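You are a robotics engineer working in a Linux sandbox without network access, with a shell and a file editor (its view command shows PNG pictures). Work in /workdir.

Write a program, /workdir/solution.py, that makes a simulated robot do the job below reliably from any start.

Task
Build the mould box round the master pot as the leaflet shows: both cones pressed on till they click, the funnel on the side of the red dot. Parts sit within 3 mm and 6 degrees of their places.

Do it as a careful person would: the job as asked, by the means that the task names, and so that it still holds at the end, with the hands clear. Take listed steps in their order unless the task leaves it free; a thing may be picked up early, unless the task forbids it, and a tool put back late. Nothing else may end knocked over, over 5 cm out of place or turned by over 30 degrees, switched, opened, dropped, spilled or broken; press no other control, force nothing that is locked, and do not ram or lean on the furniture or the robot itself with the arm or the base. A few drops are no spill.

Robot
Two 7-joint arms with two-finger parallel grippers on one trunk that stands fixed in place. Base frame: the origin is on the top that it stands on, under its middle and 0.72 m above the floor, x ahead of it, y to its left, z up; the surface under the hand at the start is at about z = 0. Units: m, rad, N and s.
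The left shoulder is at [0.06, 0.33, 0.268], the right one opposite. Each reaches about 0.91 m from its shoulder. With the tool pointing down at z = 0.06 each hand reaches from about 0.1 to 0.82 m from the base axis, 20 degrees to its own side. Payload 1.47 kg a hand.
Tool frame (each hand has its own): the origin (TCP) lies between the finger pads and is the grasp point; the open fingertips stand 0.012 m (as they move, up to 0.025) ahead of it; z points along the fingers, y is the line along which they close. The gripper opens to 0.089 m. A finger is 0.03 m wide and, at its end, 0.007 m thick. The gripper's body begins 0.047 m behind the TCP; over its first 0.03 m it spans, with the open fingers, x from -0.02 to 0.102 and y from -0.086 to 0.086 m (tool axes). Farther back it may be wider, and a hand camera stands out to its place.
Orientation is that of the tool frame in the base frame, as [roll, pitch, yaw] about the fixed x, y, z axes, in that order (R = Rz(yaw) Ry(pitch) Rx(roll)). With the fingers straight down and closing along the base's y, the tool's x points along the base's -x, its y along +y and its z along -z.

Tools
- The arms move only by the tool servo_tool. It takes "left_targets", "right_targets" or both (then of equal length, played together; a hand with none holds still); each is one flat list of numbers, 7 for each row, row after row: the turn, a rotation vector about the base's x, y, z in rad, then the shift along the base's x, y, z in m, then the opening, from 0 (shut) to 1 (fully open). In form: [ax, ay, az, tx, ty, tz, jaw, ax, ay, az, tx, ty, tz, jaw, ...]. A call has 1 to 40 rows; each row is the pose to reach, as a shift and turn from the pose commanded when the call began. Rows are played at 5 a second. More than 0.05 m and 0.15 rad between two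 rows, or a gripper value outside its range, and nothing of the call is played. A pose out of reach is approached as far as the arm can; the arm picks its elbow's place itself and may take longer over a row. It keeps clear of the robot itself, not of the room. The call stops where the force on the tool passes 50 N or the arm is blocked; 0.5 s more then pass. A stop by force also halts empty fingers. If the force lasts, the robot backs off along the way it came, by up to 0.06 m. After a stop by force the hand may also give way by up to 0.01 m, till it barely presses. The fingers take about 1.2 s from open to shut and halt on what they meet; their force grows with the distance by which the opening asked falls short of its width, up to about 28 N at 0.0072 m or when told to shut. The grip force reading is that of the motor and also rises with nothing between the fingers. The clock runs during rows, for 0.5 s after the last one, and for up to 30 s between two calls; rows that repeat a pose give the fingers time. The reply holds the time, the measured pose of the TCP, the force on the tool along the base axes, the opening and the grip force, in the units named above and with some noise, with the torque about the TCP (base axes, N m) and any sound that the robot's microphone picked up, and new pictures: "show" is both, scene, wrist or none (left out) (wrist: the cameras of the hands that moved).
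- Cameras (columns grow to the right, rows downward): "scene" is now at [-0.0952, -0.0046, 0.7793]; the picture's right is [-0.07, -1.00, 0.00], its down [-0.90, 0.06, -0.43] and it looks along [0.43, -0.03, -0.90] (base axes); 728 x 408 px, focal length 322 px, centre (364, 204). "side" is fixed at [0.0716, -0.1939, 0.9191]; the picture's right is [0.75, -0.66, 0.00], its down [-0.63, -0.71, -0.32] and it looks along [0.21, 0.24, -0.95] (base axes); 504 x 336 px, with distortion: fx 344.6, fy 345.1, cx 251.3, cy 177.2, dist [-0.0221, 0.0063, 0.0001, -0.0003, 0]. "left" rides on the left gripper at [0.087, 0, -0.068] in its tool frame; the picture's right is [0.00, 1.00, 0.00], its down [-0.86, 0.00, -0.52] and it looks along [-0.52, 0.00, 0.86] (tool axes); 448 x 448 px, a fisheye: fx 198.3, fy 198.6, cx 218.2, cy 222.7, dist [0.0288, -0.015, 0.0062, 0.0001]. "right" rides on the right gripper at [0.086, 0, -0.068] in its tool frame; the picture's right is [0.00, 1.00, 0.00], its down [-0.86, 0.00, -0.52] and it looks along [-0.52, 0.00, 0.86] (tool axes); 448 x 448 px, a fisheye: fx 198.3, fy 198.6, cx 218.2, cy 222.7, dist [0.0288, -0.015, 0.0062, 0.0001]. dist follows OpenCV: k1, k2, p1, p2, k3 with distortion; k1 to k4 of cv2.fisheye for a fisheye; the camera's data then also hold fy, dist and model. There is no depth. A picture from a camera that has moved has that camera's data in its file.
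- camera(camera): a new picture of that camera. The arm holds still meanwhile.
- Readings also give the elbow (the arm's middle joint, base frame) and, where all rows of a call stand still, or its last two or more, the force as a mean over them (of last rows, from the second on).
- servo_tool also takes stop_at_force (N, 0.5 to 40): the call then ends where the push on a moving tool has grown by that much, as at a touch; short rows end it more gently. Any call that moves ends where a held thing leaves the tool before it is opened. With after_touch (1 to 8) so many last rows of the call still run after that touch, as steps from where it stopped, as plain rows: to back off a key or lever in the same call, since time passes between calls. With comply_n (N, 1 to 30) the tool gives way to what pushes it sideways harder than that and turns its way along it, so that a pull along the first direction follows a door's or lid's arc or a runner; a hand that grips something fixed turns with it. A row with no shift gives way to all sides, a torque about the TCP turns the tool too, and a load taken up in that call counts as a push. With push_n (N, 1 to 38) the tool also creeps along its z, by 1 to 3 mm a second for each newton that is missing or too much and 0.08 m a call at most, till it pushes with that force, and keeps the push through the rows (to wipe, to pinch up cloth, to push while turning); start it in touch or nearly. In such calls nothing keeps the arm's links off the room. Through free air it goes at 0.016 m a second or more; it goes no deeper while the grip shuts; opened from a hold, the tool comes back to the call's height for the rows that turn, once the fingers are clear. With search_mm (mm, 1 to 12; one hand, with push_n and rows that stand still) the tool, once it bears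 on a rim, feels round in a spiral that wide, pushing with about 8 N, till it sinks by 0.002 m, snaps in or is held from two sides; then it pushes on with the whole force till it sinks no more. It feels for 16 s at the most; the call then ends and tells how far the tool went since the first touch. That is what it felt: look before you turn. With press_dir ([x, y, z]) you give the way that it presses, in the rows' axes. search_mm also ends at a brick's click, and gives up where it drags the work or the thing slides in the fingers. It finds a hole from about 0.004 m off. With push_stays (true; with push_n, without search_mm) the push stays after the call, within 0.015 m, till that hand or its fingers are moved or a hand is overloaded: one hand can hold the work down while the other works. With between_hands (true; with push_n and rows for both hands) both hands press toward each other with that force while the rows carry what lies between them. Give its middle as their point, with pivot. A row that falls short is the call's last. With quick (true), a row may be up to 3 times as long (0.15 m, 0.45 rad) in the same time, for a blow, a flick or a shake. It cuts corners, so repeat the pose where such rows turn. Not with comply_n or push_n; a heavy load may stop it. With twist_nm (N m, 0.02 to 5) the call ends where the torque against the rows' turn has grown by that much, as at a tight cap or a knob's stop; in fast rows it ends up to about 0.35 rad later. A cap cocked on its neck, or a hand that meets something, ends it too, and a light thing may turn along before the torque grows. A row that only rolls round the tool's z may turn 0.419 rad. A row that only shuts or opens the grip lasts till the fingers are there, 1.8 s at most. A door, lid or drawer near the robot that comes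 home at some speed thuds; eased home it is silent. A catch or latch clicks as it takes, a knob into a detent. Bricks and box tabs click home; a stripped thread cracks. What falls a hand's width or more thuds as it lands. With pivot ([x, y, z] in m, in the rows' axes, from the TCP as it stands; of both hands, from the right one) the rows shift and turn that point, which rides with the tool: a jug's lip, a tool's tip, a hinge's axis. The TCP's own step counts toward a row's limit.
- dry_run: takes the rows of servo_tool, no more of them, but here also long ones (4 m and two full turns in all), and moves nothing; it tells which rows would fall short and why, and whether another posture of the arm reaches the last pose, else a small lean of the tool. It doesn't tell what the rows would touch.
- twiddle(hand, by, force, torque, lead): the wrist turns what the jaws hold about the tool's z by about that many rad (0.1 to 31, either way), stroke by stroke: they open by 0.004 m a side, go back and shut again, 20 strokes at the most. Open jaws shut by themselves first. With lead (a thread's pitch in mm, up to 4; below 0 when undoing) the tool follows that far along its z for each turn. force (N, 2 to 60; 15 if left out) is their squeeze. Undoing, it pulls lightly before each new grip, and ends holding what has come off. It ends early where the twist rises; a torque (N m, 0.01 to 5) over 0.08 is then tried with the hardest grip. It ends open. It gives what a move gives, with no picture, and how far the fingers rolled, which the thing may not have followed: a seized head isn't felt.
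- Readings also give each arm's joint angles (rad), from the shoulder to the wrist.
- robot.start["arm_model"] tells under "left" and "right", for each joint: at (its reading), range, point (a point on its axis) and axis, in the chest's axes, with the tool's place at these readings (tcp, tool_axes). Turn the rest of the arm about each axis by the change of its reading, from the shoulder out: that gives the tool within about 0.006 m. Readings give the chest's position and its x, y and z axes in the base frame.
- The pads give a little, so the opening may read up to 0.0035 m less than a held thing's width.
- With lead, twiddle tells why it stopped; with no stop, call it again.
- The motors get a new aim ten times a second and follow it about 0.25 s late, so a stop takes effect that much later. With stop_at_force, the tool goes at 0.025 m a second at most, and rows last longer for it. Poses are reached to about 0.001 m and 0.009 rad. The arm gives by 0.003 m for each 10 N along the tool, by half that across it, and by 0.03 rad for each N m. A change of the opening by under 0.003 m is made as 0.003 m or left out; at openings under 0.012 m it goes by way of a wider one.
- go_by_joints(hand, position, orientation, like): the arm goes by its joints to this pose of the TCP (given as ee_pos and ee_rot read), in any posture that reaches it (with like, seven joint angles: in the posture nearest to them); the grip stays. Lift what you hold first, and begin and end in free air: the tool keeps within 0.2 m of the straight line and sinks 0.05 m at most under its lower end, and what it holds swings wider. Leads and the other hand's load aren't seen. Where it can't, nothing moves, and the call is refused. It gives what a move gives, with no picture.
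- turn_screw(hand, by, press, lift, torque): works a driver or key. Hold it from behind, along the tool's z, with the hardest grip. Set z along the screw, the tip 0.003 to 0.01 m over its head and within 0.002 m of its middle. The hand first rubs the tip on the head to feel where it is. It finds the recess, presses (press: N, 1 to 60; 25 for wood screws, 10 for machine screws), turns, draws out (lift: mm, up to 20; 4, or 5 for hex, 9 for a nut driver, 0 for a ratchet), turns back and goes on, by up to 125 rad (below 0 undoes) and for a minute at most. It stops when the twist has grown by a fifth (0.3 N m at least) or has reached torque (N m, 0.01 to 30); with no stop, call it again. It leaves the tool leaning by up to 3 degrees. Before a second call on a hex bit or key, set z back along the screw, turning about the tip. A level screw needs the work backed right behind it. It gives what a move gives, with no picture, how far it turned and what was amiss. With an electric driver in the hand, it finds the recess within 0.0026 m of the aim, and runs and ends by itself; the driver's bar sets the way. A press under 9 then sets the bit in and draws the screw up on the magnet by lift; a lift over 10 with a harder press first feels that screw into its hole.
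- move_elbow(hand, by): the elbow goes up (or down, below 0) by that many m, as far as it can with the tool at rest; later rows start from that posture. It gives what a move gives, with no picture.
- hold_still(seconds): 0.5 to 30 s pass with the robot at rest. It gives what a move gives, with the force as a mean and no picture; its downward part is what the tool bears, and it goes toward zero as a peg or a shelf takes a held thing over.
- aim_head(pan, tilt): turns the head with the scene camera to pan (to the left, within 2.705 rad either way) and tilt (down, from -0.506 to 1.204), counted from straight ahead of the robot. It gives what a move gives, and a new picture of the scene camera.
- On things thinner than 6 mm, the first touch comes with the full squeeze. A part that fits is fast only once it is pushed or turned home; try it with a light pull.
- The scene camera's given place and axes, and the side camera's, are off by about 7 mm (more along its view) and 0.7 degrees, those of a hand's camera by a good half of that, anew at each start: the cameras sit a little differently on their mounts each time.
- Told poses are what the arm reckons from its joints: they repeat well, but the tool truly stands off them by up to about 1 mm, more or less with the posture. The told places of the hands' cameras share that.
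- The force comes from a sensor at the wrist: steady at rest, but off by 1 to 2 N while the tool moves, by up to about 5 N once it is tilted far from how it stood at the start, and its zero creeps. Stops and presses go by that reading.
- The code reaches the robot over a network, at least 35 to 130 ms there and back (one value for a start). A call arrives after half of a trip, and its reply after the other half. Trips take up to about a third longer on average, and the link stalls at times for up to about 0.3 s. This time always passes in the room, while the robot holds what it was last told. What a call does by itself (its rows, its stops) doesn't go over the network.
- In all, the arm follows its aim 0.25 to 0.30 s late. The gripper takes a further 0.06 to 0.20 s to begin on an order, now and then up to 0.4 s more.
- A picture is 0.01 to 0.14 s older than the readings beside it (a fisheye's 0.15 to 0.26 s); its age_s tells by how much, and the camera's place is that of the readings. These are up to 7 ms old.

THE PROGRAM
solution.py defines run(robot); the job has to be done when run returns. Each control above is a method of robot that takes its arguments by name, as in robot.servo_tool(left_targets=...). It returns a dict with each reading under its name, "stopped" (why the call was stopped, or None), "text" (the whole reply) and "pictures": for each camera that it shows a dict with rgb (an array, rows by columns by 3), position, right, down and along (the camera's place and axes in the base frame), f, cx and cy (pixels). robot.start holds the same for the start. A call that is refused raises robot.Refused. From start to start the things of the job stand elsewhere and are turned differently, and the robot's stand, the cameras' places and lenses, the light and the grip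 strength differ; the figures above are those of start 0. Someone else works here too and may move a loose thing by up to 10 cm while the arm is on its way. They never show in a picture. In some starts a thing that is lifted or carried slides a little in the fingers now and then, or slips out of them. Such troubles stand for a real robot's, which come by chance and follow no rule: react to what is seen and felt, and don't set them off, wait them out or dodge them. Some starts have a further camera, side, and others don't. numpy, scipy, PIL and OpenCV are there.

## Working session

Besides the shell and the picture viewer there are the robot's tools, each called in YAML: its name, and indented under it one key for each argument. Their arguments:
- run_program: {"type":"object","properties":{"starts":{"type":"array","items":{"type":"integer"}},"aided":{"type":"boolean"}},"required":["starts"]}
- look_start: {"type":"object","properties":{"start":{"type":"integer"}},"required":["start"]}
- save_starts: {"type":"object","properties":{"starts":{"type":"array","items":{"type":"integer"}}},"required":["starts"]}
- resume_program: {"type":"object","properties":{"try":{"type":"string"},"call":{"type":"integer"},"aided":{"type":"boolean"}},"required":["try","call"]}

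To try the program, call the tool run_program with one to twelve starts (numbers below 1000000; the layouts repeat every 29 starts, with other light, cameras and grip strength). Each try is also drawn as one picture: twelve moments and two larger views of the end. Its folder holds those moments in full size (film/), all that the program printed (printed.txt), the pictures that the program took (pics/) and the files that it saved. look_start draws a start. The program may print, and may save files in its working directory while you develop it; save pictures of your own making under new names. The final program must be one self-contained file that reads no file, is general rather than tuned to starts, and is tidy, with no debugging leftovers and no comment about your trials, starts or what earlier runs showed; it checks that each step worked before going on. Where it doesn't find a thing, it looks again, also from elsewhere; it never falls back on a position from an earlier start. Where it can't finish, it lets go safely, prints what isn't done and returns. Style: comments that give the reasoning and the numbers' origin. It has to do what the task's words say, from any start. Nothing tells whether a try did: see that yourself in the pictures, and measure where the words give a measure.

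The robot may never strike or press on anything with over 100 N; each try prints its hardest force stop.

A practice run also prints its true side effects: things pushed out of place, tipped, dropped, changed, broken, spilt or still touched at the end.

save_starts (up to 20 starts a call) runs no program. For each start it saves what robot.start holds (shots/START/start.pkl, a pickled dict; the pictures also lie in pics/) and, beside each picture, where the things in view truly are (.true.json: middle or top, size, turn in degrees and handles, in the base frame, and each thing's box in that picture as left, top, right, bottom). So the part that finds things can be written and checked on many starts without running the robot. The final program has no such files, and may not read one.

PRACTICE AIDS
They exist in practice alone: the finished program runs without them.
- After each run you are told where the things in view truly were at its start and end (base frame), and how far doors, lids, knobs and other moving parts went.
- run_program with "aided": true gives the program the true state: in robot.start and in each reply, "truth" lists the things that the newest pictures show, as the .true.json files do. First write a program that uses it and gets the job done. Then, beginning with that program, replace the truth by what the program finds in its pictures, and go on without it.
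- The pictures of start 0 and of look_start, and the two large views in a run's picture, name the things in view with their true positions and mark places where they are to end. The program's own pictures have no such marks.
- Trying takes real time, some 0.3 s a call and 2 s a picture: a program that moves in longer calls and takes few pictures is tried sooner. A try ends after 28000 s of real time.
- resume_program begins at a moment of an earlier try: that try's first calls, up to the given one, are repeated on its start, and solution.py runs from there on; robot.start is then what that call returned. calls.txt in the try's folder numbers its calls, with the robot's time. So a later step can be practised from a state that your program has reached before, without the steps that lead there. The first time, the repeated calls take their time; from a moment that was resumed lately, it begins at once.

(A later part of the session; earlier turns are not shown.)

run_program:
  starts: [1024,1025,1026,1027,1028,1029,1030,1031,1032,1033,1034,1035]

```text
start 1024: the program ran to its end; ended at 674 s after 499 calls; force stops 0; side effects: none; picture: runs/070_start1024/film.png
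truly, at the start (base frame, m): master pot middle [0.19, -0.091, 0.024], turned -113.0 degrees; long wall middle [0.257, 0.215, 0.046], turned -90.0 degrees; short wall middle [0.367, 0.215, 0.046], turned -90.0 degrees; long wall middle [0.312, 0.215, 0.046], turned -90.0 degrees; short wall middle [0.422, 0.215, 0.046], turned -90.0 degrees; pouring bridge middle [0.386, -0.18, 0.012], turned -161.0 degrees; weight pin middle [0.166, 0.043, 0.01], turned -150.0 degrees; small funnel middle [0.479, 0.022, 0.021], turned -168.0 degrees; register cone middle [0.443, -0.293, 0.007], turned 169.0 degrees; register cone middle [0.399, -0.108, 0.007], turned -35.0 degrees; mould box leaflet middle [0.631, 0.018, 0.128], turned -89.0 degrees; sliding pin middle [0.327, -0.515, 0.016], turned -83.0 degrees; votive mould middle [0.417, -0.54, 0.025], turned 90.0 degrees
truly, at the end (base frame, m): master pot middle [0.337, 0.0, 0.04], turned -84.0 degrees; long wall middle [0.293, 0.0, 0.046], turned -90.0 degrees; short wall middle [0.337, -0.053, 0.046], turned -180.0 degrees; long wall middle [0.381, 0.0, 0.046], turned -90.0 degrees; short wall middle [0.337, 0.053, 0.046], turned 0.0 degrees; pouring bridge middle [0.338, 0.0, 0.084], turned -90.0 degrees; weight pin middle [0.338, 0.0, 0.094], turned -137.0 degrees; small funnel middle [0.337, -0.035, 0.104], turned 178.0 degrees; register cone middle [0.31, 0.036, 0.026], turned 133.0 degrees; register cone middle [0.364, -0.036, 0.026], turned 146.0 degrees
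The mould box is built.

start 1025: the program ran to its end; ended at 629 s after 450 calls; force stops 0; side effects: none; picture: runs/070_start1025/film.png
truly, at the start (base frame, m): master pot middle [0.066, 0.172, 0.024], turned -127.0 degrees; long wall middle [0.207, 0.365, 0.046], turned -90.0 degrees; short wall middle [0.317, 0.365, 0.046], turned -90.0 degrees; long wall middle [0.262, 0.365, 0.046], turned -90.0 degrees; short wall middle [0.372, 0.365, 0.046], turned -90.0 degrees; pouring bridge middle [0.373, -0.088, 0.012], turned -27.0 degrees; weight pin middle [0.137, 0.084, 0.01], turned -100.0 degrees; small funnel middle [0.194, -0.137, 0.021], turned -44.0 degrees; register cone middle [0.381, -0.012, 0.007], turned 41.0 degrees; register cone middle [0.169, 0.13, 0.007], turned -83.0 degrees; mould box leaflet middle [0.561, 0.111, 0.128], turned -92.0 degrees
truly, at the end (base frame, m): master pot middle [0.287, 0.15, 0.04], turned -152.0 degrees; long wall middle [0.243, 0.15, 0.046], turned 90.0 degrees; short wall middle [0.287, 0.097, 0.046], turned -180.0 degrees; long wall middle [0.331, 0.15, 0.046], turned -90.0 degrees; short wall middle [0.287, 0.203, 0.046], turned 0.0 degrees; pouring bridge middle [0.287, 0.15, 0.084], turned -90.0 degrees; weight pin middle [0.287, 0.15, 0.094], turned -159.0 degrees; small funnel middle [0.288, 0.115, 0.104], turned -85.0 degrees; register cone middle [0.26, 0.186, 0.026], turned 167.0 degrees; register cone middle [0.314, 0.114, 0.026], turned 143.0 degrees; spiral plate middle [0.246, -0.748, 0.013], turned -100.0 degrees
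The mould box is built.

start 1026: the program ran to its end; ended at 627 s after 470 calls; force stops 0; side effects: none; picture: runs/070_start1026/film.png
truly, at the start (base frame, m): master pot middle [0.14, -0.23, 0.024], turned -54.0 degrees; long wall middle [0.257, 0.315, 0.046], turned -90.0 degrees; short wall middle [0.367, 0.315, 0.046], turned -90.0 degrees; long wall middle [0.312, 0.315, 0.046], turned -90.0 degrees; short wall middle [0.422, 0.315, 0.046], turned -90.0 degrees; pouring bridge middle [0.311, -0.243, 0.012], turned -155.0 degrees; weight pin middle [0.45, -0.026, 0.01], turned -105.0 degrees; small funnel middle [0.229, -0.041, 0.021], turned -88.0 degrees; register cone middle [0.466, 0.203, 0.007], turned -43.0 degrees; register cone middle [0.455, 0.041, 0.007], turned -171.0 degrees; mould box leaflet middle [0.607, 0.059, 0.128], turned -89.0 degrees
truly, at the end (base frame, m): master pot middle [0.337, 0.101, 0.04], turned -23.0 degrees; long wall middle [0.293, 0.1, 0.046], turned -90.0 degrees; short wall middle [0.337, 0.047, 0.046], turned 0.0 degrees; long wall middle [0.381, 0.1, 0.046], turned -90.0 degrees; short wall middle [0.337, 0.153, 0.046], turned -180.0 degrees; pouring bridge middle [0.337, 0.101, 0.084], turned -90.0 degrees; weight pin middle [0.337, 0.101, 0.094], turned -140.0 degrees; small funnel middle [0.337, 0.065, 0.104], turned -104.0 degrees; register cone middle [0.31, 0.136, 0.026], turned 141.0 degrees; register cone middle [0.364, 0.064, 0.026], turned -54.0 degrees
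The mould box is built.

start 1027: the program ran to its end; ended at 704 s after 526 calls; force stops 0; side effects: none; picture: runs/070_start1027/film.png
truly, at the start (base frame, m): master pot middle [0.19, 0.052, 0.024], turned -132.0 degrees; long wall middle [0.257, 0.265, 0.046], turned -90.0 degrees; short wall middle [0.367, 0.265, 0.046], turned -90.0 degrees; long wall middle [0.312, 0.265, 0.046], turned -90.0 degrees; short wall middle [0.422, 0.265, 0.046], turned -90.0 degrees; pouring bridge middle [0.213, -0.186, 0.012], turned -92.0 degrees; weight pin middle [0.402, -0.103, 0.01], turned -55.0 degrees; small funnel middle [0.423, -0.258, 0.021], turned -112.0 degrees; register cone middle [0.497, -0.074, 0.007], turned 76.0 degrees; register cone middle [0.484, 0.008, 0.007], turned -174.0 degrees; mould box leaflet middle [0.626, 0.061, 0.128], turned -91.0 degrees
truly, at the end (base frame, m): master pot middle [0.337, 0.05, 0.04], turned -146.0 degrees; long wall middle [0.293, 0.05, 0.046], turned -90.0 degrees; short wall middle [0.337, -0.003, 0.046], turned -180.0 degrees; long wall middle [0.381, 0.051, 0.046], turned -90.0 degrees; short wall middle [0.337, 0.103, 0.046], turned 0.0 degrees; pouring bridge middle [0.337, 0.05, 0.084], turned -89.0 degrees; weight pin middle [0.336, 0.05, 0.094], turned 143.0 degrees; small funnel middle [0.338, 0.015, 0.104], turned -95.0 degrees; register cone middle [0.31, 0.086, 0.026], turned -64.0 degrees; register cone middle [0.364, 0.014, 0.026], turned -51.0 degrees
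The mould box is built.

start 1028: the program ran to its end; ended at 743 s after 554 calls; force stops 0; side effects: none; picture: runs/070_start1028/film.png
truly, at the start (base frame, m): master pot middle [0.12, -0.076, 0.024], turned -90.0 degrees; long wall middle [0.257, 0.165, 0.046], turned -90.0 degrees; short wall middle [0.367, 0.165, 0.046], turned -90.0 degrees; long wall middle [0.312, 0.165, 0.046], turned -90.0 degrees; short wall middle [0.422, 0.165, 0.046], turned -90.0 degrees; pouring bridge middle [0.397, -0.221, 0.012], turned -11.0 degrees; weight pin middle [0.462, -0.159, 0.01], turned -112.0 degrees; small funnel middle [0.498, -0.379, 0.021], turned -149.0 degrees; register cone middle [0.208, -0.141, 0.007], turned 101.0 degrees; register cone middle [0.425, -0.082, 0.007], turned -70.0 degrees; mould box leaflet middle [0.606, -0.038, 0.128], turned -89.0 degrees
truly, at the end (base frame, m): master pot middle [0.337, -0.05, 0.04], turned -61.0 degrees; long wall middle [0.293, -0.049, 0.046], turned -90.0 degrees; short wall middle [0.337, -0.103, 0.046], turned -180.0 degrees; long wall middle [0.381, -0.049, 0.046], turned -90.0 degrees; short wall middle [0.337, 0.003, 0.046], turned 0.0 degrees; pouring bridge middle [0.337, -0.05, 0.084], turned -90.0 degrees; weight pin middle [0.338, -0.05, 0.094], turned -142.0 degrees; small funnel middle [0.337, -0.085, 0.104], turned -105.0 degrees; register cone middle [0.364, -0.086, 0.026], turned -66.0 degrees; register cone middle [0.31, -0.014, 0.026], turned 39.0 degrees
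The mould box is built.

start 1029: the program ran to its end; ended at 631 s after 463 calls; force stops 0; side effects: none; picture: runs/070_start1029/film.png
truly, at the start (base frame, m): master pot middle [0.125, 0.012, 0.024], turned 33.0 degrees; long wall middle [0.257, 0.115, 0.046], turned -90.0 degrees; short wall middle [0.367, 0.115, 0.046], turned -90.0 degrees; long wall middle [0.312, 0.115, 0.046], turned -90.0 degrees; short wall middle [0.422, 0.115, 0.046], turned -90.0 degrees; pouring bridge middle [0.06, -0.196, 0.012], turned -149.0 degrees; weight pin middle [0.291, -0.277, 0.01], turned -19.0 degrees; small funnel middle [0.441, -0.119, 0.021], turned 154.0 degrees; register cone middle [0.342, -0.286, 0.007], turned 132.0 degrees; register cone middle [0.336, -0.401, 0.007], turned 58.0 degrees; mould box leaflet middle [0.613, -0.122, 0.128], turned -92.0 degrees; sliding pin middle [0.327, -0.615, 0.016], turned -83.0 degrees
truly, at the end (base frame, m): master pot middle [0.338, -0.1, 0.04], turned -9.0 degrees; long wall middle [0.293, -0.099, 0.046], turned -90.0 degrees; short wall middle [0.337, -0.153, 0.046], turned 180.0 degrees; long wall middle [0.381, -0.1, 0.046], turned -90.0 degrees; short wall middle [0.337, -0.047, 0.046], turned -180.0 degrees; pouring bridge middle [0.337, -0.099, 0.084], turned -90.0 degrees; weight pin middle [0.337, -0.099, 0.094], turned 6.0 degrees; small funnel middle [0.338, -0.135, 0.104], turned -140.0 degrees; register cone middle [0.364, -0.136, 0.026], turned -55.0 degrees; register cone middle [0.31, -0.064, 0.026], turned -30.0 degrees
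The mould box is built.

start 1030: the program ran to its end; ended at 650 s after 485 calls; force stops 0; side effects: none; picture: runs/070_start1030/film.png
truly, at the start (base frame, m): master pot middle [0.097, 0.183, 0.024], turned 33.0 degrees; long wall middle [0.207, 0.315, 0.046], turned -90.0 degrees; short wall middle [0.317, 0.315, 0.046], turned -90.0 degrees; long wall middle [0.262, 0.315, 0.046], turned -90.0 degrees; short wall middle [0.372, 0.315, 0.046], turned -90.0 degrees; pouring bridge middle [0.376, -0.129, 0.012], turned 71.0 degrees; weight pin middle [0.145, 0.039, 0.01], turned 0.0 degrees; small funnel middle [0.079, -0.143, 0.021], turned 68.0 degrees; register cone middle [0.178, 0.143, 0.007], turned -57.0 degrees; register cone middle [0.095, 0.078, 0.007], turned 133.0 degrees; mould box leaflet middle [0.531, 0.156, 0.128], turned -87.0 degrees
truly, at the end (base frame, m): master pot middle [0.288, 0.1, 0.04], turned 3.0 degrees; long wall middle [0.243, 0.1, 0.046], turned -90.0 degrees; short wall middle [0.287, 0.047, 0.046], turned -180.0 degrees; long wall middle [0.331, 0.1, 0.046], turned -90.0 degrees; short wall middle [0.287, 0.153, 0.046], turned 0.0 degrees; pouring bridge middle [0.288, 0.1, 0.084], turned -90.0 degrees; weight pin middle [0.288, 0.101, 0.094], turned -9.0 degrees; small funnel middle [0.288, 0.063, 0.104], turned 121.0 degrees; register cone middle [0.314, 0.064, 0.026], turned 25.0 degrees; register cone middle [0.26, 0.136, 0.026], turned -30.0 degrees; spiral plate middle [0.246, -0.798, 0.013], turned -100.0 degrees
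The mould box is built.

start 1031: the program ran to its end; ended at 563 s after 435 calls; force stops 0; side effects: none; picture: runs/070_start1031/film.png
truly, at the start (base frame, m): master pot middle [0.211, -0.132, 0.024], turned 115.0 degrees; long wall middle [0.207, 0.265, 0.046], turned -90.0 degrees; short wall middle [0.317, 0.265, 0.046], turned -90.0 degrees; long wall middle [0.262, 0.265, 0.046], turned -90.0 degrees; short wall middle [0.372, 0.265, 0.046], turned -90.0 degrees; pouring bridge middle [0.398, -0.181, 0.012], turned -132.0 degrees; weight pin middle [0.043, -0.155, 0.01], turned -75.0 degrees; small funnel middle [0.148, -0.053, 0.021], turned -22.0 degrees; register cone middle [0.171, 0.125, 0.007], turned -155.0 degrees; register cone middle [0.199, 0.083, 0.007], turned 110.0 degrees; mould box leaflet middle [0.548, 0.141, 0.128], turned -82.0 degrees
truly, at the end (base frame, m): master pot middle [0.286, 0.05, 0.04], turned 114.0 degrees; long wall middle [0.243, 0.05, 0.046], turned -90.0 degrees; short wall middle [0.287, -0.003, 0.046], turned 180.0 degrees; long wall middle [0.331, 0.05, 0.046], turned -90.0 degrees; short wall middle [0.287, 0.103, 0.046], turned 0.0 degrees; pouring bridge middle [0.288, 0.05, 0.084], turned -90.0 degrees; weight pin middle [0.288, 0.05, 0.094], turned -14.0 degrees; small funnel middle [0.287, 0.014, 0.104], turned 9.0 degrees; register cone middle [0.26, 0.086, 0.026], turned -45.0 degrees; register cone middle [0.314, 0.014, 0.026], turned -9.0 degrees; spiral plate middle [0.246, -0.848, 0.013], turned -100.0 degrees
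The mould box is built.

start 1032: the program ran to its end; ended at 597 s after 439 calls; force stops 0; side effects: none; picture: runs/070_start1032/film.png
truly, at the start (base frame, m): master pot middle [0.184, 0.224, 0.024], turned 101.0 degrees; long wall middle [0.257, 0.365, 0.046], turned -90.0 degrees; short wall middle [0.367, 0.365, 0.046], turned -90.0 degrees; long wall middle [0.312, 0.365, 0.046], turned -90.0 degrees; short wall middle [0.422, 0.365, 0.046], turned -90.0 degrees; pouring bridge middle [0.226, -0.203, 0.012], turned 111.0 degrees; weight pin middle [0.162, 0.014, 0.01], turned -37.0 degrees; small funnel middle [0.24, 0.029, 0.021], turned -44.0 degrees; register cone middle [0.228, 0.152, 0.007], turned -177.0 degrees; register cone middle [0.203, 0.113, 0.007], turned -49.0 degrees; mould box leaflet middle [0.566, 0.136, 0.128], turned -95.0 degrees
truly, at the end (base frame, m): master pot middle [0.337, 0.15, 0.04], turned 97.0 degrees; long wall middle [0.293, 0.15, 0.046], turned -90.0 degrees; short wall middle [0.337, 0.097, 0.046], turned -180.0 degrees; long wall middle [0.381, 0.15, 0.046], turned -90.0 degrees; short wall middle [0.337, 0.203, 0.046], turned -180.0 degrees; pouring bridge middle [0.337, 0.151, 0.084], turned -90.0 degrees; weight pin middle [0.337, 0.151, 0.094], turned -5.0 degrees; small funnel middle [0.338, 0.114, 0.104], turned -19.0 degrees; register cone middle [0.364, 0.114, 0.026], turned -60.0 degrees; register cone middle [0.31, 0.186, 0.026], turned -44.0 degrees
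The mould box is built.

start 1033: the program ran to its end; ended at 854 s after 589 calls; force stops 0; side effects: none; picture: runs/070_start1033/film.png
truly, at the start (base frame, m): master pot middle [0.177, -0.315, 0.024], turned -86.0 degrees; long wall middle [0.157, 0.265, 0.046], turned -90.0 degrees; short wall middle [0.267, 0.265, 0.046], turned -90.0 degrees; long wall middle [0.212, 0.265, 0.046], turned -90.0 degrees; short wall middle [0.322, 0.265, 0.046], turned -90.0 degrees; pouring bridge middle [0.314, -0.211, 0.012], turned -122.0 degrees; weight pin middle [0.344, 0.06, 0.01], turned 57.0 degrees; small funnel middle [0.072, 0.081, 0.021], turned -9.0 degrees; register cone middle [0.094, 0.213, 0.007], turned 165.0 degrees; register cone middle [0.094, 0.013, 0.007], turned -163.0 degrees; mould box leaflet middle [0.531, 0.079, 0.128], turned -88.0 degrees
truly, at the end (base frame, m): master pot middle [0.237, 0.05, 0.04], turned 27.0 degrees; long wall middle [0.193, 0.05, 0.046], turned -90.0 degrees; short wall middle [0.237, -0.003, 0.046], turned -180.0 degrees; long wall middle [0.281, 0.05, 0.046], turned -90.0 degrees; short wall middle [0.237, 0.103, 0.046], turned -180.0 degrees; pouring bridge middle [0.236, 0.05, 0.084], turned -90.0 degrees; weight pin middle [0.236, 0.051, 0.094], turned 75.0 degrees; small funnel middle [0.236, 0.015, 0.104], turned 15.0 degrees; register cone middle [0.21, 0.086, 0.026], turned -147.0 degrees; register cone middle [0.264, 0.014, 0.026], turned -35.0 degrees; spiral plate middle [0.196, -0.848, 0.013], turned -100.0 degrees
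truly, parts that move: right window handle turns from 0 (shut) to 90 (open) degrees: 0 at the start, 0 to 0 on the way, 0 at the end
The mould box is built.

start 1034: the program ran to its end; ended at 748 s after 554 calls; force stops 0; side effects: none; picture: runs/070_start1034/film.png
truly, at the start (base frame, m): master pot middle [0.097, 0.071, 0.024], turned -16.0 degrees; long wall middle [0.207, 0.315, 0.046], turned -90.0 degrees; short wall middle [0.317, 0.315, 0.046], turned -90.0 degrees; long wall middle [0.262, 0.315, 0.046], turned -90.0 degrees; short wall middle [0.372, 0.315, 0.046], turned -90.0 degrees; pouring bridge middle [0.393, -0.016, 0.012], turned 48.0 degrees; weight pin middle [0.105, -0.107, 0.01], turned 59.0 degrees; small funnel middle [0.137, 0.167, 0.021], turned -18.0 degrees; register cone middle [0.381, -0.136, 0.007], turned -36.0 degrees; register cone middle [0.283, -0.226, 0.007], turned -149.0 degrees; mould box leaflet middle [0.568, 0.13, 0.128], turned -91.0 degrees
truly, at the end (base frame, m): master pot middle [0.288, 0.1, 0.04], turned -47.0 degrees; long wall middle [0.243, 0.1, 0.046], turned -90.0 degrees; short wall middle [0.287, 0.047, 0.046], turned 180.0 degrees; long wall middle [0.331, 0.1, 0.046], turned 90.0 degrees; short wall middle [0.287, 0.153, 0.046], turned 0.0 degrees; pouring bridge middle [0.288, 0.1, 0.084], turned -90.0 degrees; weight pin middle [0.287, 0.1, 0.094], turned 171.0 degrees; small funnel middle [0.287, 0.064, 0.104], turned -46.0 degrees; register cone middle [0.314, 0.064, 0.026], turned -61.0 degrees; register cone middle [0.26, 0.136, 0.026], turned 129.0 degrees; spiral plate middle [0.246, -0.798, 0.013], turned -100.0 degrees
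The mould box is built.

start 1035: the program ran to its end; ended at 669 s after 489 calls; force stops 0; side effects: none; picture: runs/070_start1035/film.png
truly, at the start (base frame, m): master pot middle [0.095, 0.035, 0.024], turned -18.0 degrees; long wall middle [0.157, 0.265, 0.046], turned -90.0 degrees; short wall middle [0.267, 0.265, 0.046], turned -90.0 degrees; long wall middle [0.212, 0.265, 0.046], turned -90.0 degrees; short wall middle [0.322, 0.265, 0.046], turned -90.0 degrees; pouring bridge middle [0.375, -0.217, 0.012], turned -175.0 degrees; weight pin middle [0.272, -0.097, 0.01], turned 44.0 degrees; small funnel middle [0.117, -0.115, 0.021], turned 82.0 degrees; register cone middle [0.389, 0.028, 0.007], turned -55.0 degrees; register cone middle [0.103, -0.029, 0.007], turned -94.0 degrees; mould box leaflet middle [0.521, 0.079, 0.128], turned -90.0 degrees
truly, at the end (base frame, m): master pot middle [0.238, 0.05, 0.04], turned -58.0 degrees; long wall middle [0.193, 0.05, 0.046], turned -90.0 degrees; short wall middle [0.237, -0.003, 0.046], turned -180.0 degrees; long wall middle [0.281, 0.05, 0.046], turned -90.0 degrees; short wall middle [0.237, 0.103, 0.046], turned -180.0 degrees; pouring bridge middle [0.237, 0.05, 0.084], turned -90.0 degrees; weight pin middle [0.237, 0.05, 0.094], turned -22.0 degrees; small funnel middle [0.237, 0.014, 0.104], turned 123.0 degrees; register cone middle [0.21, 0.086, 0.026], turned -115.0 degrees; register cone middle [0.264, 0.014, 0.026], turned 35.0 degrees; spiral plate middle [0.196, -0.848, 0.013], turned -100.0 degrees; votive lid middle [0.24, 0.87, 0.015], turned -70.0 degrees; votive candle middle [0.24, 0.97, 0.027], turned 90.0 degrees
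The mould box is built.
```

```bash
cd /workdir && grep -l "DRAGGED\|TOUCH" runs/0[4-6]*/log.txt | while read f; do echo "$f: $(grep -c DRAGGED $f) $(grep -m1 TOUCH $f | cut -c1-120)"; done; grep -n "touch(\|drag(" src/*.py; cat exp/r5.py; sed -n 1,175p src/e_job.py
```

```text
runs/057_start135/log.txt: 0 [335 527s] TOUCH left [314  64  63] h-30 t0 [ 0.3 -0.7 -2.9] [-0.4  0.4  0.6]
src/d_hands.py:558:    def touch(self, point, onward, others):
src/d_hands.py:569:    def drag(self, thing):
src/d_hands.py:583:        arm = self.touch(top[norm(top - top.mean(0)).argmin()], shift, others)
src/e_job.py:263:                    arm = self.touch(carry(bench.plate @ seat, UP * CONE.high[2]), np.zeros(3), bench.things())
src/e_job.py:312:                self.drag(thing)
def run(robot):
    b = Builder(robot)
    arm = b.arms[1]
    arm.jaw = arm.opening / FULL_OPENING
    def p(tag, r=None):
        print(tag, b.link.readings["time_s"], np.round(arm.pose[:3, 3] * 1000, 1), arm.reading("force"), arm.reading("ft_torque"), str(r)[:20])
    p("start")
    top = arm.pose
    near = backed(top, -0.057)
    p("felt 4", arm.feel(near, 4, 5 * MM))
    for k in range(3):
        b.link.call("hold_still", seconds=0.5); p("rest")
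    arm.move(top); p("up")
    for k in range(3):
        b.link.call("hold_still", seconds=0.5); p("rest")
    p("felt 4 after rest", arm.feel(near, 4, 5 * MM))
    arm.move(top); p("up")
    p("felt 4 no rest", arm.feel(near, 4, 5 * MM))
    arm.move(top); p("up")
    for k in range(1, 7):
        p("piece", arm.feel(backed(top, -0.0095 * k), 10, 5 * MM))
    arm.move(top); p("up")
    b.link.call("hold_still", seconds=2); p("rest")
    for f in (3, 2.5, 2, 1.5):
        p(f"felt {f}", arm.feel(near, f, 5 * MM))
        arm.move(top); p("up")
        b.link.call("hold_still", seconds=2); p("rest")
run = guarded(run)


# --------------------------------------------------------------------------- the job

GROOVE_FLOOR = 4 * MM
BRIDGE_SEAT = 72 * MM       # groove floor + the short walls' notches (76) - the bridge's feet (8)

# A step of the leaflet: the part, its poses in the plate's frame (any one will do), and the
# height above them at which it would first touch if it missed its seat.
Step = namedtuple("Step", "name shape seats entry")


def either_way(pose):
    return [pose, pose @ spot(yaw=np.pi)]


STEPS = [Step("the first cone", CONE, all_round(PEGS[0]), 8 * MM),
         Step("the second cone", CONE, all_round(PEGS[1]), 8 * MM),
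         Step("the pot", POT, all_round(spot(z=PLATE_TOP)), 11 * MM),
         Step("the first long wall", LONG_WALL, either_way(spot(0, 44 * MM, GROOVE_FLOOR)), 12 * MM),
         Step("the second long wall", LONG_WALL, either_way(spot(0, -44 * MM, GROOVE_FLOOR)), 12 * MM),
         Step("the first short wall", SHORT_WALL, either_way(spot(53 * MM, 0, GROOVE_FLOOR, np.pi / 2)), 84 * MM),
         Step("the second short wall", SHORT_WALL, either_way(spot(-53 * MM, 0, GROOVE_FLOOR, np.pi / 2)), 84 * MM),
         Step("the bridge", BRIDGE, [spot(z=BRIDGE_SEAT)], 16 * MM),
         Step("the weight pin", PIN, all_round(spot(z=PLATE_TOP + POT.high[2])), 32 * MM),
         Step("the funnel", FUNNEL, all_round(spot(36 * MM, 0, BRIDGE_SEAT + 12 * MM)), 12 * MM)]
PLATE_DOUBT = [0.001] * 3 + [0.003, 0.003, 0.006]       # how far off the arm may place it
MOVES_A_STEP = 12       # looking again, moving aside and trying anew all count

# Where a part that has caught on an edge is tried next, in mm along and across the pads.  Along
# them a part can slide or turn, and the camera sees that least well.
PECKS = np.array([(0, 0), (-1.5, 0), (1.5, 0), (0, 1.2), (0, -1.2), (-3, 0), (3, 0), (0, 2.4), (0, -2.4)]) * MM
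SEATED = 4 * MM         # a part that has come this near to its depth is in; a cone clicks from here


class Misfit(Trouble):
    """The load is not held as it should be, or does not enter its seat."""


def is_at(shape, pose, seat):
    """Within the task's 3 mm and 5 of its 6 degrees; a part that has missed its seat is much farther off.

    Alone in its groove a wall can lean by 3 degrees, till the walls across it hold it upright.
    So for a wall it is enough that both ends of its foot are in place.
    """
    marks = [shape.middle, *([shape.box[0] * (1, 0, 0)] if shape in WALLS else [])]
    offset = min(norm(carry(pose, points) - carry(seat, points)).max() for points in marks)
    turn = norm(pose[:3, 2] - seat[:3, 2]) if shape.spun else apart(pose, seat)[1]
    return offset < 3 * MM and turn < 5 * DEG


def fit_seated(views, shape, seat, others, may_lean):
    """The fit of a part that should be in its seat; a wall that may lean does so about its foot."""
    def leaning(lean):
        return Fit(views, lambda x: [(shape, seat @ frame(x[:3], x[3:] + (lean, 0, 0)))],
                   [0.001, 0.001, 0.001, 0.04, 0.01, 0.01], [4, 3, 2], others)

    if may_lean and shape in WALLS:
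        return max(map(leaning, np.array([0, 2.5, -2.5]) * DEG), key=lambda found: found.merit)
    return fit_free(views, shape, seat, 0.0005, 0.005, [4, 3, 2], others)


class Builder(Hands):
    """The steps of the leaflet."""

    def overviews(self):
        """Pictures of the whole table: from the head as it is, from the head aimed anew, from the hands."""
        yield View(self.link.picture("scene"))
        for pan in (0.0, 0.4):
            yield View(self.link.call("aim_head", pan=pan, tilt=1.1)["pictures"]["scene"])
        for arm in self.arms:
            self.go_to_best([arm], [tool_pose((0.26, 0.1 * arm.side, 0.34), 0)], 0, FULL_OPENING)
            yield arm.look()

    def clear_view(self):
        """Park the arms.  Nothing is known yet, so each hand first comes up and in toward its shoulder."""
        for arm in self.arms:
            drawn_in = arm.shoulder + 0.35 * level(arm.polar(arm.pose)[1]) + UP * 0.09
            risen = raised(arm.pose, drawn_in[2] - arm.pose[2, 3])
            with contextlib.suppress(Trouble):
                arm.follow(line(arm.pose, risen) + line(risen, shifted(risen, drawn_in - risen[:3, 3])))
                arm.go_plainly(arm.park)
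        for arm in self.arms:       # where the joints find no direct way, it goes by the ready pose
            self.park(arm)

    def prepare(self):
        """Map the table and calibrate the hands' cameras; after a mishap, once more from the beginning."""
        try:
            self.map_table()
        except MISHAPS:
            trace("TROUBLE prepare", __import__("traceback").format_exc())  #DBG
            self.map_table()

    def map_table(self):
        bench = self.bench
        self.clear_view()
        for overview in self.overviews():
            plate = find_plate(overview)
            rack = None if plate is None else find_rack(overview, plate)
            if rack is not None:
                bench.plate, bench.rack, bench.leaflet = plate, rack, find_leaflet(overview, plate)
                if bench.leaflet is not None:
                    break
        if bench.rack is None:
            raise Trouble("the plate and the rack of walls were not found")
        trace("scene", show(bench.plate), show(bench.rack), show(bench.leaflet))  #DBG
        bench.loose = [Loose(shape, bench.rack @ slot, SURE) for shape, slot in RACK_SLOTS]
        views, plates = zip(*(self.calibrate(arm) for arm in self.arms))
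        views, plate = sum(views, []), between(*plates, 0.5)
        # The overview is off by up to 2 cm; the plate, now measured, tells by how much.
        shift = frame(plate[:3, 3] - bench.plate[:3, 3])
        overview.pose, bench.plate, bench.rack = shift @ overview.pose, plate, shift @ bench.rack
        if bench.leaflet is not None:
            bench.leaflet = shift @ bench.leaflet
        self.measure_rack(views)
        for view in (overview, *views):
            bench.survey(view)
        trace_view(self, view)  #DBG

    def calibrate(self, arm):
        """Find the camera's true mount from three sides of the plate; returns the views and the plate.

        The mount is told to about 5 mm and half a degree, the plate is known to 2 cm so far.
        """
        for height in (0.19, 0.22):
            views = self.look_round([arm], self.bench.plate[:3, 3], height)
            guess = next((plate for plate in map(find_plate, views) if plate is not None), self.bench.plate)
            fit = Fit(views, lambda x: [(PLATE, guess @ spot(x[0], x[1], 0, x[2]))],
                      [0.02, 0.02, 0.1, 0.005, 0.005, 0.008, 0.008, 0.008, 0.008], [14, 10, 6, 4, 3, 2, 2],
                      [(BOSS, guess)], lambda x: HAND_CAMERA @ frame(x[3:6], x[6:]))
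            trace(f"calibrated {arm.name} {len(views)}", show(fit.pose), np.round(fit.x * 1000, 1), f"{fit.merit:.2f}")  #DBG
            if len(views) > 1 and fit.merit > GOOD_FIT:
                arm.mount = fit.lens(fit.x)
                return views, fit.pose
        raise Trouble(f"the {arm.name} hand's camera does not make out the plate")

    def measure_rack(self, views):
        """Place the rack by its four walls, in the pictures that were taken of the plate."""
        bench = self.bench

        def rack(x):
            return bench.rack @ spot(x[0], x[1], 0, x[2])

        fit = Fit(views, lambda x: [(shape, rack(x) @ slot) for shape, slot in RACK_SLOTS],
                  [0.01, 0.01, 0.05], [10, 7, 4, 3, 2], [(RACK, bench.rack)])
        bench.rack = rack(fit.x)
        bench.loose = [Loose(shape, bench.rack @ slot, SURE) for shape, slot in RACK_SLOTS]
        trace("rack", show(bench.rack), f"{fit.merit:.2f}")  #DBG

    def measure_load(self, arm, view):
        """The fit of the held part.

        One picture hardly tells a slide up or down from a shift sideways, so a slide is only
        believed where it is too large for an error of the grasp, yet within the pads' length.
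        """
        shape, tool = arm.load.shape, arm.pose
        guess, axes = tool @ arm.load.held, tool[:3, :3]
        middle = carry(guess, shape.middle)

        def layout(x):
            return [(shape, shifted(turned(guess, axes @ x[3:6], middle), axes @ x[:3] - UP * x[6]))]

        # A wall is seen edge on, which hardly shows a turn between the pads: none is assumed.
        depth, pitch = (0.0002, 0.01) if shape.spun else (0.0015, 0.002 if shape in WALLS else 0.03)
        fit = Fit([view], layout, [0.0005, 0.001, depth / 4, 0.004, pitch, 0.01, 0.008], [14, 9, 6, 4, 3])
        if 3 * MM < abs(fit.x[6]) < 25 * MM and fit.merit > POOR_FIT:
            trace_fit("SLID", fit)  #DBG
            arm.load = arm.load._replace(held=inverse(tool) @ fit.pose)
            return fit
        return Fit([view], layout, [0.003, 0.001, depth, 0.004, pitch, 0.01, 1e-6], [8, 6, 4, 3])

    def sight(self, arm, goal):
        """One picture of the load and the box: the tool pose that puts the load at a goal."""
        bench, shape, view = self.bench, arm.load.shape, arm.look()
        load = self.measure_load(arm, view)
```

```bash
cd /workdir && sed -n 175,470p src/e_job.py; sed -n 60,75p runs/067_start250/log.txt | cut -c1-220
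```

```text
        load = self.measure_load(arm, view)
        trace_fit("held", load)  #DBG
        # The polished pin mirrors the dark pads, which takes a third of its outline away.
        if load.merit < (POOR_FIT * 2 / 3 if shape is PIN else POOR_FIT if shape.spun else FAIR_FIT):
            raise Misfit("it has shifted in the fingers")
        if apart(goal, bench.plate)[0] > PLATE.radius:      # from the rack, the plate is no guide
            return goal @ inverse(load.pose) @ arm.pose
        # Walls that may still lean are no use for finding the box; they only count as cover.
        parts, braced = bench.on_plate(), bench.braced
        box = [(PLATE, np.eye(4)), *(part for part in parts if braced and not part[0].spun)]
        others = [(part, bench.plate @ seat) for part, seat in parts if part.spun or not braced]
        plate = Fit([view], lambda x: [(part, bench.plate @ frame(x[:3], x[3:]) @ seat) for part, seat in box],
                    PLATE_DOUBT, [4, 3, 2], [*others, (shape, load.pose)])
        trace_fit("plate", plate)  #DBG
        return plate.pose @ inverse(bench.plate) @ goal @ inverse(load.pose) @ arm.pose

    def lower(self, arm, aim, entry):
        """Feel the way down to a tool pose, from just above the first touch."""
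        # The arm stops 0.3 s late, which at the usual pace is 4.5 mm, or 15 N more.  That would turn
        # a slender part between the pads, so those creep past the rim of their hole.
        if arm.load.shape in (PIN, FUNNEL) and arm.feel(raised(aim, entry - 4 * MM), 5, 0.5 * MM):
            return
        for force in (3, 10):       # a wall's groove is tight and may need the firmer push
            if arm.pose[2, 3] > aim[2, 3] + SEATED:
                arm.feel(raised(aim, -6 * MM), force)
                trace(f"DEPTH {NAMES[arm.load.shape]} {force} N {np.round((arm.pose - aim)[:3, 3] * 1000, 1)}")  #DBG

    def insert(self, arm, goals, entry, pecks=PECKS):
        """Let the load down into a seat, trying round about where it catches; returns the seat."""
        goal = self.bring(arm, goals, entry + 16 * MM)
        above = raised(self.sight(arm, goal), entry + 4 * MM)
        if arm.feel(above, 3, 5 * MM) and arm.feel(above, 5):       # once may be the sensor's error
            trace("EARLY", np.round((arm.pose - above)[:3, 3] * 1000, 1))  #DBG
            raise Misfit("it hangs lower than it seems to")
        for along, across in pecks:
            tool = self.sight(arm, goal)
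            aim = shifted(tool, along * np.cross(tool[:3, 1], UP) + across * tool[:3, 1])
            arm.settle(raised(aim, entry + 3 * MM))
            self.lower(arm, aim, entry)
            height = arm.pose[2, 3] - aim[2, 3]
            if height <= SEATED:
                return goal
            trace(f"CAUGHT {NAMES[arm.load.shape]} {np.round((arm.pose - tool)[:3, 3] * 1000, 1)}")  #DBG
            arm.move(raised(arm.pose, max(entry - height, 0) + 4 * MM), 0.01)
            if height > entry + 5 * MM:
                raise Misfit("it hangs lower than it seems to")
        raise Misfit("it would not go in")

    def regrip(self, arm, planned):
        """Stand a wall on the table and loosen the fingers: it settles level, at a known height."""
        arm.feel(backed(arm.pose, 0.03), 15, 5 * MM)
        shape, _, width = arm.load
        goal = self.bring(arm, self.free_spot(shape, np.eye(4)), 0.03)
        arm.feel(raised(goal @ inverse(planned), -2 * MM), 8)
        trace("regrip", np.round((arm.pose - goal @ inverse(planned))[:3, 3] * 1000, 1))  #DBG
        thing, arm.load = Loose(shape, arm.pose @ planned), None
        self.bench.loose.append(thing)
        arm.grip(width + 4 * MM)
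        thing.pose[2, 3] = 0
        tool = thing.pose @ inverse(planned)
        self.close_on(arm, thing, Grasp(0, tool, width, width + SPARE), raised(tool, MM))
        arm.move(backed(arm.pose, 0.03), 0.015)

    def build_in(self, arm, goals, entry):
        """Insert the load.  A wall that won't go in soon has most likely turned in the fingers."""
        planned = arm.load.held
        for _ in range(2 * (arm.load.shape in WALLS)):
            try:
                return self.insert(arm, goals, entry, PECKS[:5])
            except Misfit:
                trace("TROUBLE misfit", __import__("sys").exc_info()[1])  #DBG
                self.regrip(arm, planned)
        return self.insert(arm, goals, entry)

    def press_home(self, arm):
        """Push harder till a click; tells if it came.  A push fit takes 30 N at most, the arm gives 0.3 mm a newton."""
        for force in (15, 20, 28):
            if not self.link.clicked:
                arm.play(line(arm.pose, raised(arm.pose, -force * 0.5 * MM), 2 * MM), stop_at_force=force)
                trace("press", force, self.link.clicked, arm.reading("force"))  #DBG
        return self.link.clicked

    def press_again(self):
        """Something has knocked a cone loose: press on those that are built in, till one clicks."""
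        bench = self.bench
        for shape, seat in bench.built.values():
            if shape is CONE and self.link.popped:
                with contextlib.suppress(Trouble):
                    arm = self.touch(carry(bench.plate @ seat, UP * CONE.high[2]), np.zeros(3), bench.things())
                    self.press_home(arm)
                    arm.move(raised(arm.pose, HOVER))
        if self.link.popped:
            print("A cone was heard to come loose, and could not be made to click again.")
        self.link.clicked = self.link.popped = False

    def leave_in(self, arm, seat):
        """Let go of the load in its seat, and see that it has stayed there; returns it."""
        thing = self.let_go(arm, seat)
        views = [arm.look()]
        if thing.shape in WALLS:        # seen edge on, a wall with one end up on the rim looks seated
            with contextlib.suppress(Trouble):
                aside = [shifted(arm.pose, side * 0.06 * seat[:3, 1] + UP * more)
                         for more in (0, 0.03) for side in (1, -1)]
                views.append(self.go_to_best([arm], aside, 0, arm.opening)[0].look())
        fit = fit_seated(views, thing.shape, seat, self.bench.things(without=thing), may_lean=True)
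        trace_fit("seated", fit)  #DBG
        trace("   foot", np.round((carry(inverse(seat) @ fit.pose, thing.shape.box[0] * (1, 0, 0)) - thing.shape.box[0] * (1, 0, 0)).ravel() * 1000, 1), len(views))  #DBG
        if fit.merit < FAIR_FIT or not is_at(thing.shape, fit.pose, seat):
            raise Trouble("it is not seen in its place")
        thing.grade = SURE
        return thing

    def fetch(self, thing, goals):
        """The arm that holds a thing ready for a goal, or None if it had to be put elsewhere first."""
        shape = thing.shape
        if shape is CONE and lies(thing.pose):
            # The gripper can't get level so near the plate.  Set down on the boss and leaning
            # by about 20 degrees, the cone rights itself.
            top = self.bench.plate @ spot(z=BOSS_TOP)
            goals = [top @ resting(CONE, lean, heading) for heading in HEADINGS for lean in (16, 20, 24)]
            arm = self.take(thing, goals)
            if arm:
                return self.put_down(arm, goals)
        else:
            arm = self.take(thing, goals)
            if arm:
                return arm
        usual = shape is CONE or shape not in WALLS and off_rest(shape, thing.pose) < 25
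        giver = None if usual else self.take(thing, [], anyhow=True)
        if giver and shape is BRIDGE:       # which end has the funnel's hole only shows well from above
            spots = self.free_spot(shape, np.eye(4))
            return self.put_down(self.hand_over(giver, spots), spots)
        if giver:
            return self.hand_over(giver, goals)
        if not self.move_aside(thing):
            thing.grade, self.failed = GLIMPSED, []     # for want of others, the same grasps get a new try
            if not self.clear_round(thing):
                self.drag(thing)
        return None

    def clear_round(self, thing):
        """Move away the nearest of the kit's parts that may keep the fingers from a thing; tells if it did."""
        def gap(other):
            return norm(other.centre - thing.centre) - other.shape.radius - thing.shape.radius

        others = [other for other in self.bench.loose
                  if other is not thing and other.shape not in (HOLDER, *WALLS) and gap(other) < 0.06]
        return bool(others) and self.move_aside(self.examine(min(others, key=gap), []))

    def advance(self, number):
        """Do the next thing that a step needs, as things are now."""
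        bench, step = self.bench, STEPS[number]
        goals = [bench.plate @ seat for seat in step.seats]

        def is_home():
            return (any(is_at(step.shape, thing.pose, goal) for goal in goals)
                    and (step.shape is not CONE or self.link.clicked))

        self.handled = None
        if self.link.popped and step.shape is not CONE:
            self.press_again()
        thing = self.examine(self.locate(step.shape), goals[:2])
        buried = any(later > number and shape is not step.shape for later, (shape, _) in bench.built.items())
        if buried and not is_home():
            raise Trouble("it is out of place under later parts")
        arm = None if is_home() else self.fetch(thing, goals)
        if arm and self.link.popped and step.shape is not CONE:     # a wall would bar the way to the cone
            raise Trouble("a cone has come loose")
        if arm:
            seat = self.build_in(arm, goals, step.entry)
            if step.shape is CONE and not self.press_home(arm):
                raise Trouble("it did not click")
            thing = self.leave_in(arm, seat)
        if thing in bench.loose and thing.grade == SURE and is_home():
            bench.loose.remove(thing)
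            bench.built[number] = step.shape, step.seats[0]
            bench.tumbled.discard(step.shape)
            self.link.clicked = False

    def recover(self):
        """Empty the hands, lift them clear, and look at what has happened.

        A part that has slipped is first looked for right below the hand.
        """
        bench = self.bench
        if self.handled:
            bench.tumbled.add(self.handled)
        for arm in sorted(self.arms, key=lambda arm: bool(arm.load)):
            load, arm.load = arm.load, None
            if load and arm.opening > 3 * MM:
                arm.load = load._replace(width=arm.opening)
                self.set_aside(arm)
            elif load:
                below = arm.pose[:3, 3] * (1, 1, 0)
                bench.loose.append(Loose(load.shape, shifted(resting(load.shape, RESTS[load.shape][0], 0), below)))
                arm.feel(backed(arm.pose, max(0.02, 0.16 - arm.pose[2, 3])), 8, 5 * MM)
                self.look(arm)
            elif not arm.is_near(arm.park):
                arm.feel(backed(arm.pose, np.clip(0.14 - arm.pose[2, 3], 0, HOVER)), 8, 5 * MM)
                self.look(arm)

    def set_aside(self, arm):
        """Put the load away: a wall into the rack, anything else on the table."""
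        shape, held, _ = arm.load
        if arm.pose[2, 3] < 0.2:
            arm.feel(backed(arm.pose, 0.04), 15, 5 * MM)
        slots = [pose for slot in self.bench.free_slots(shape) for pose in either_way(slot)]
        if slots:
            with contextlib.suppress(Trouble):
                self.leave_in(arm, self.insert(arm, slots, 12 * MM))
        if arm.load:
            # The lower its middle, the less it can tumble.  Where the fingers reach lower, it falls 8 mm.
            goals = [raised(goal, fall) for tilt in range(-30, 61, 5) for fall in (0, 8 * MM)
                     for goal in self.free_spot(shape, tool_pose((0, 0, 0), 0, tilt * DEG) @ held)]
            self.put_down(arm, goals, [carry(goal, shape.middle)[2] / MM for goal in goals])

    @property
    def missing(self):
        return [number for number in range(len(STEPS)) if number not in self.bench.built]

    def complete(self, number):
        """Work at a step till its part is seen in its seat, or an earlier one is found out of its own."""
        step, problem = STEPS[number], "its part did not stay in its seat"
        trace("=====", step.name)  #DBG
        self.failed, self.mirages = [], []
        for _ in range(MOVES_A_STEP):
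            try:
                if any(arm.load for arm in self.arms):
                    self.recover()
                self.advance(number)
            except MISHAPS as trouble:
                problem = trouble
                trace("TROUBLE", trouble if isinstance(trouble, Trouble) else __import__("traceback").format_exc())  #DBG
                with contextlib.suppress(*MISHAPS):
                    self.recover()
                    if isinstance(trouble, Misfit):     # the fault may lie with what it should go into
                        self.review()
            if self.missing[:1] != [number]:
                checkpoint(self, f"built{number + 1}")  #DBG
                return
        raise Trouble(f"{step.name}: {problem}")

    def review(self):
        """See the box from three sides; any part that has left its seat counts as loose again."""
        bench = self.bench
        views = self.look_round(self.arms, bench.plate[:3, 3], 0.23)
        things = [(PLATE, np.eye(4)), *bench.built.values()]
        plate = Fit(views, lambda x: [(part, bench.plate @ frame(x[:3], x[3:]) @ seat) for part, seat in things],
                    PLATE_DOUBT, [4, 3, 2]).pose
        for number, (shape, seat) in list(bench.built.items()):
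            if views and shape not in (CONE, POT):      # these get boxed in, and are hardly seen
                others = [(other, plate @ place) for other, place in things if place is not seat]
                fit = fit_seated(views, shape, plate @ seat, others, may_lean=not bench.braced)
                trace_fit("final", fit)  #DBG
                if fit.merit < POOR_FIT or not is_at(shape, fit.pose, plate @ seat):
                    trace("TROUBLE review:", STEPS[number].name)  #DBG
                    del bench.built[number]
                    bench.loose.append(Loose(shape, fit.pose))
                    bench.tumbled.add(shape)

    def catch_up(self):
        """Do the first step that is missing, till none is; it may take going back a few times."""
        for _ in range(len(STEPS) + 6):
            if self.missing:
                self.complete(self.missing[0])

    def withdraw(self):
        """Leave the hands empty and out of the way, whatever has happened."""
        for arm in sorted(self.arms, key=lambda arm: bool(arm.load)):
            with contextlib.suppress(*MISHAPS):
                if arm.load:
                    self.recover()
            with contextlib.suppress(*MISHAPS):
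                if arm.load:        # at worst it is set down on whatever lies below
                    arm.feel(raised(arm.pose, -arm.pose[2, 3]), 2, 5 * MM)
                    self.let_go(arm, arm.pose @ arm.load.held)
            with contextlib.suppress(*MISHAPS):
                self.park(arm)


def run(robot):
    """Build the box, look it over, mend what is amiss, and leave the hands clear."""
    builder = Builder(robot)
    try:
        builder.prepare()
        checkpoint(builder, "prepared")  #DBG
        builder.catch_up()
        builder.review()
        builder.catch_up()
    except MISHAPS as trouble:
        print(f"Stopped at {trouble}.")
    finally:
        builder.withdraw()
    missing = [STEPS[number].name for number in builder.missing]
    print(f"Not in place: {', '.join(missing)}." if missing else "The mould box is built.")
[150 256s]    reply: stopped in row 6 (right hand): the force on the tool changed by as much as was asked; the commanded pose now lies on the row's line, as far along as the tool got {'heard': 'snap'}
[150 256s] press 20 True [ 0.9 -0.8  0. ]
[155 260s]    fit seated: x [ 0.8  0.1  0.3 -0.6  0.5 -0. ] swell 0.2 merit 0.89 n 35
[155 260s]    foot [0.7 0.3 0.3 0.7 0.3 0.3] 1
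[155 260s] CHECKPOINT built1 real 386s
[155 260s] ===== the second cone
[159 266s]    fit sure: x [-0.   0.  -0.   0.   0.  -1.2] swell -0.1 merit 0.81 n 36
[159 266s] map BRIDGE[ 315 -210] l0 y-123 g1 e[1 1 0] | CONE[ 26 -56] l95 y-66 g2 e[1 2 0] ; all: BCFHPP
[159 266s]    0 picks
[159 266s] no plan: refused 0
[159 266s]    0 picks
[159 266s] no plan: refused 0
[159 266s] TROUBLE no clear pose is in reach
[162 273s]    fit sure: x [-0.   0.  -0.   0.   0.  -1.8] swell -0.2 merit 0.88 n 37
[162 273s] map BRIDGE[ 315 -211] l0 y-122 g1 e[1 0 0] | CONE[ 25 -56] l95 y-66 g2 e[0 2 0] | HOLDER[ 211 -219] l0 y180 g1 ; all: BCHPP
[162 273s]    0 picks
```

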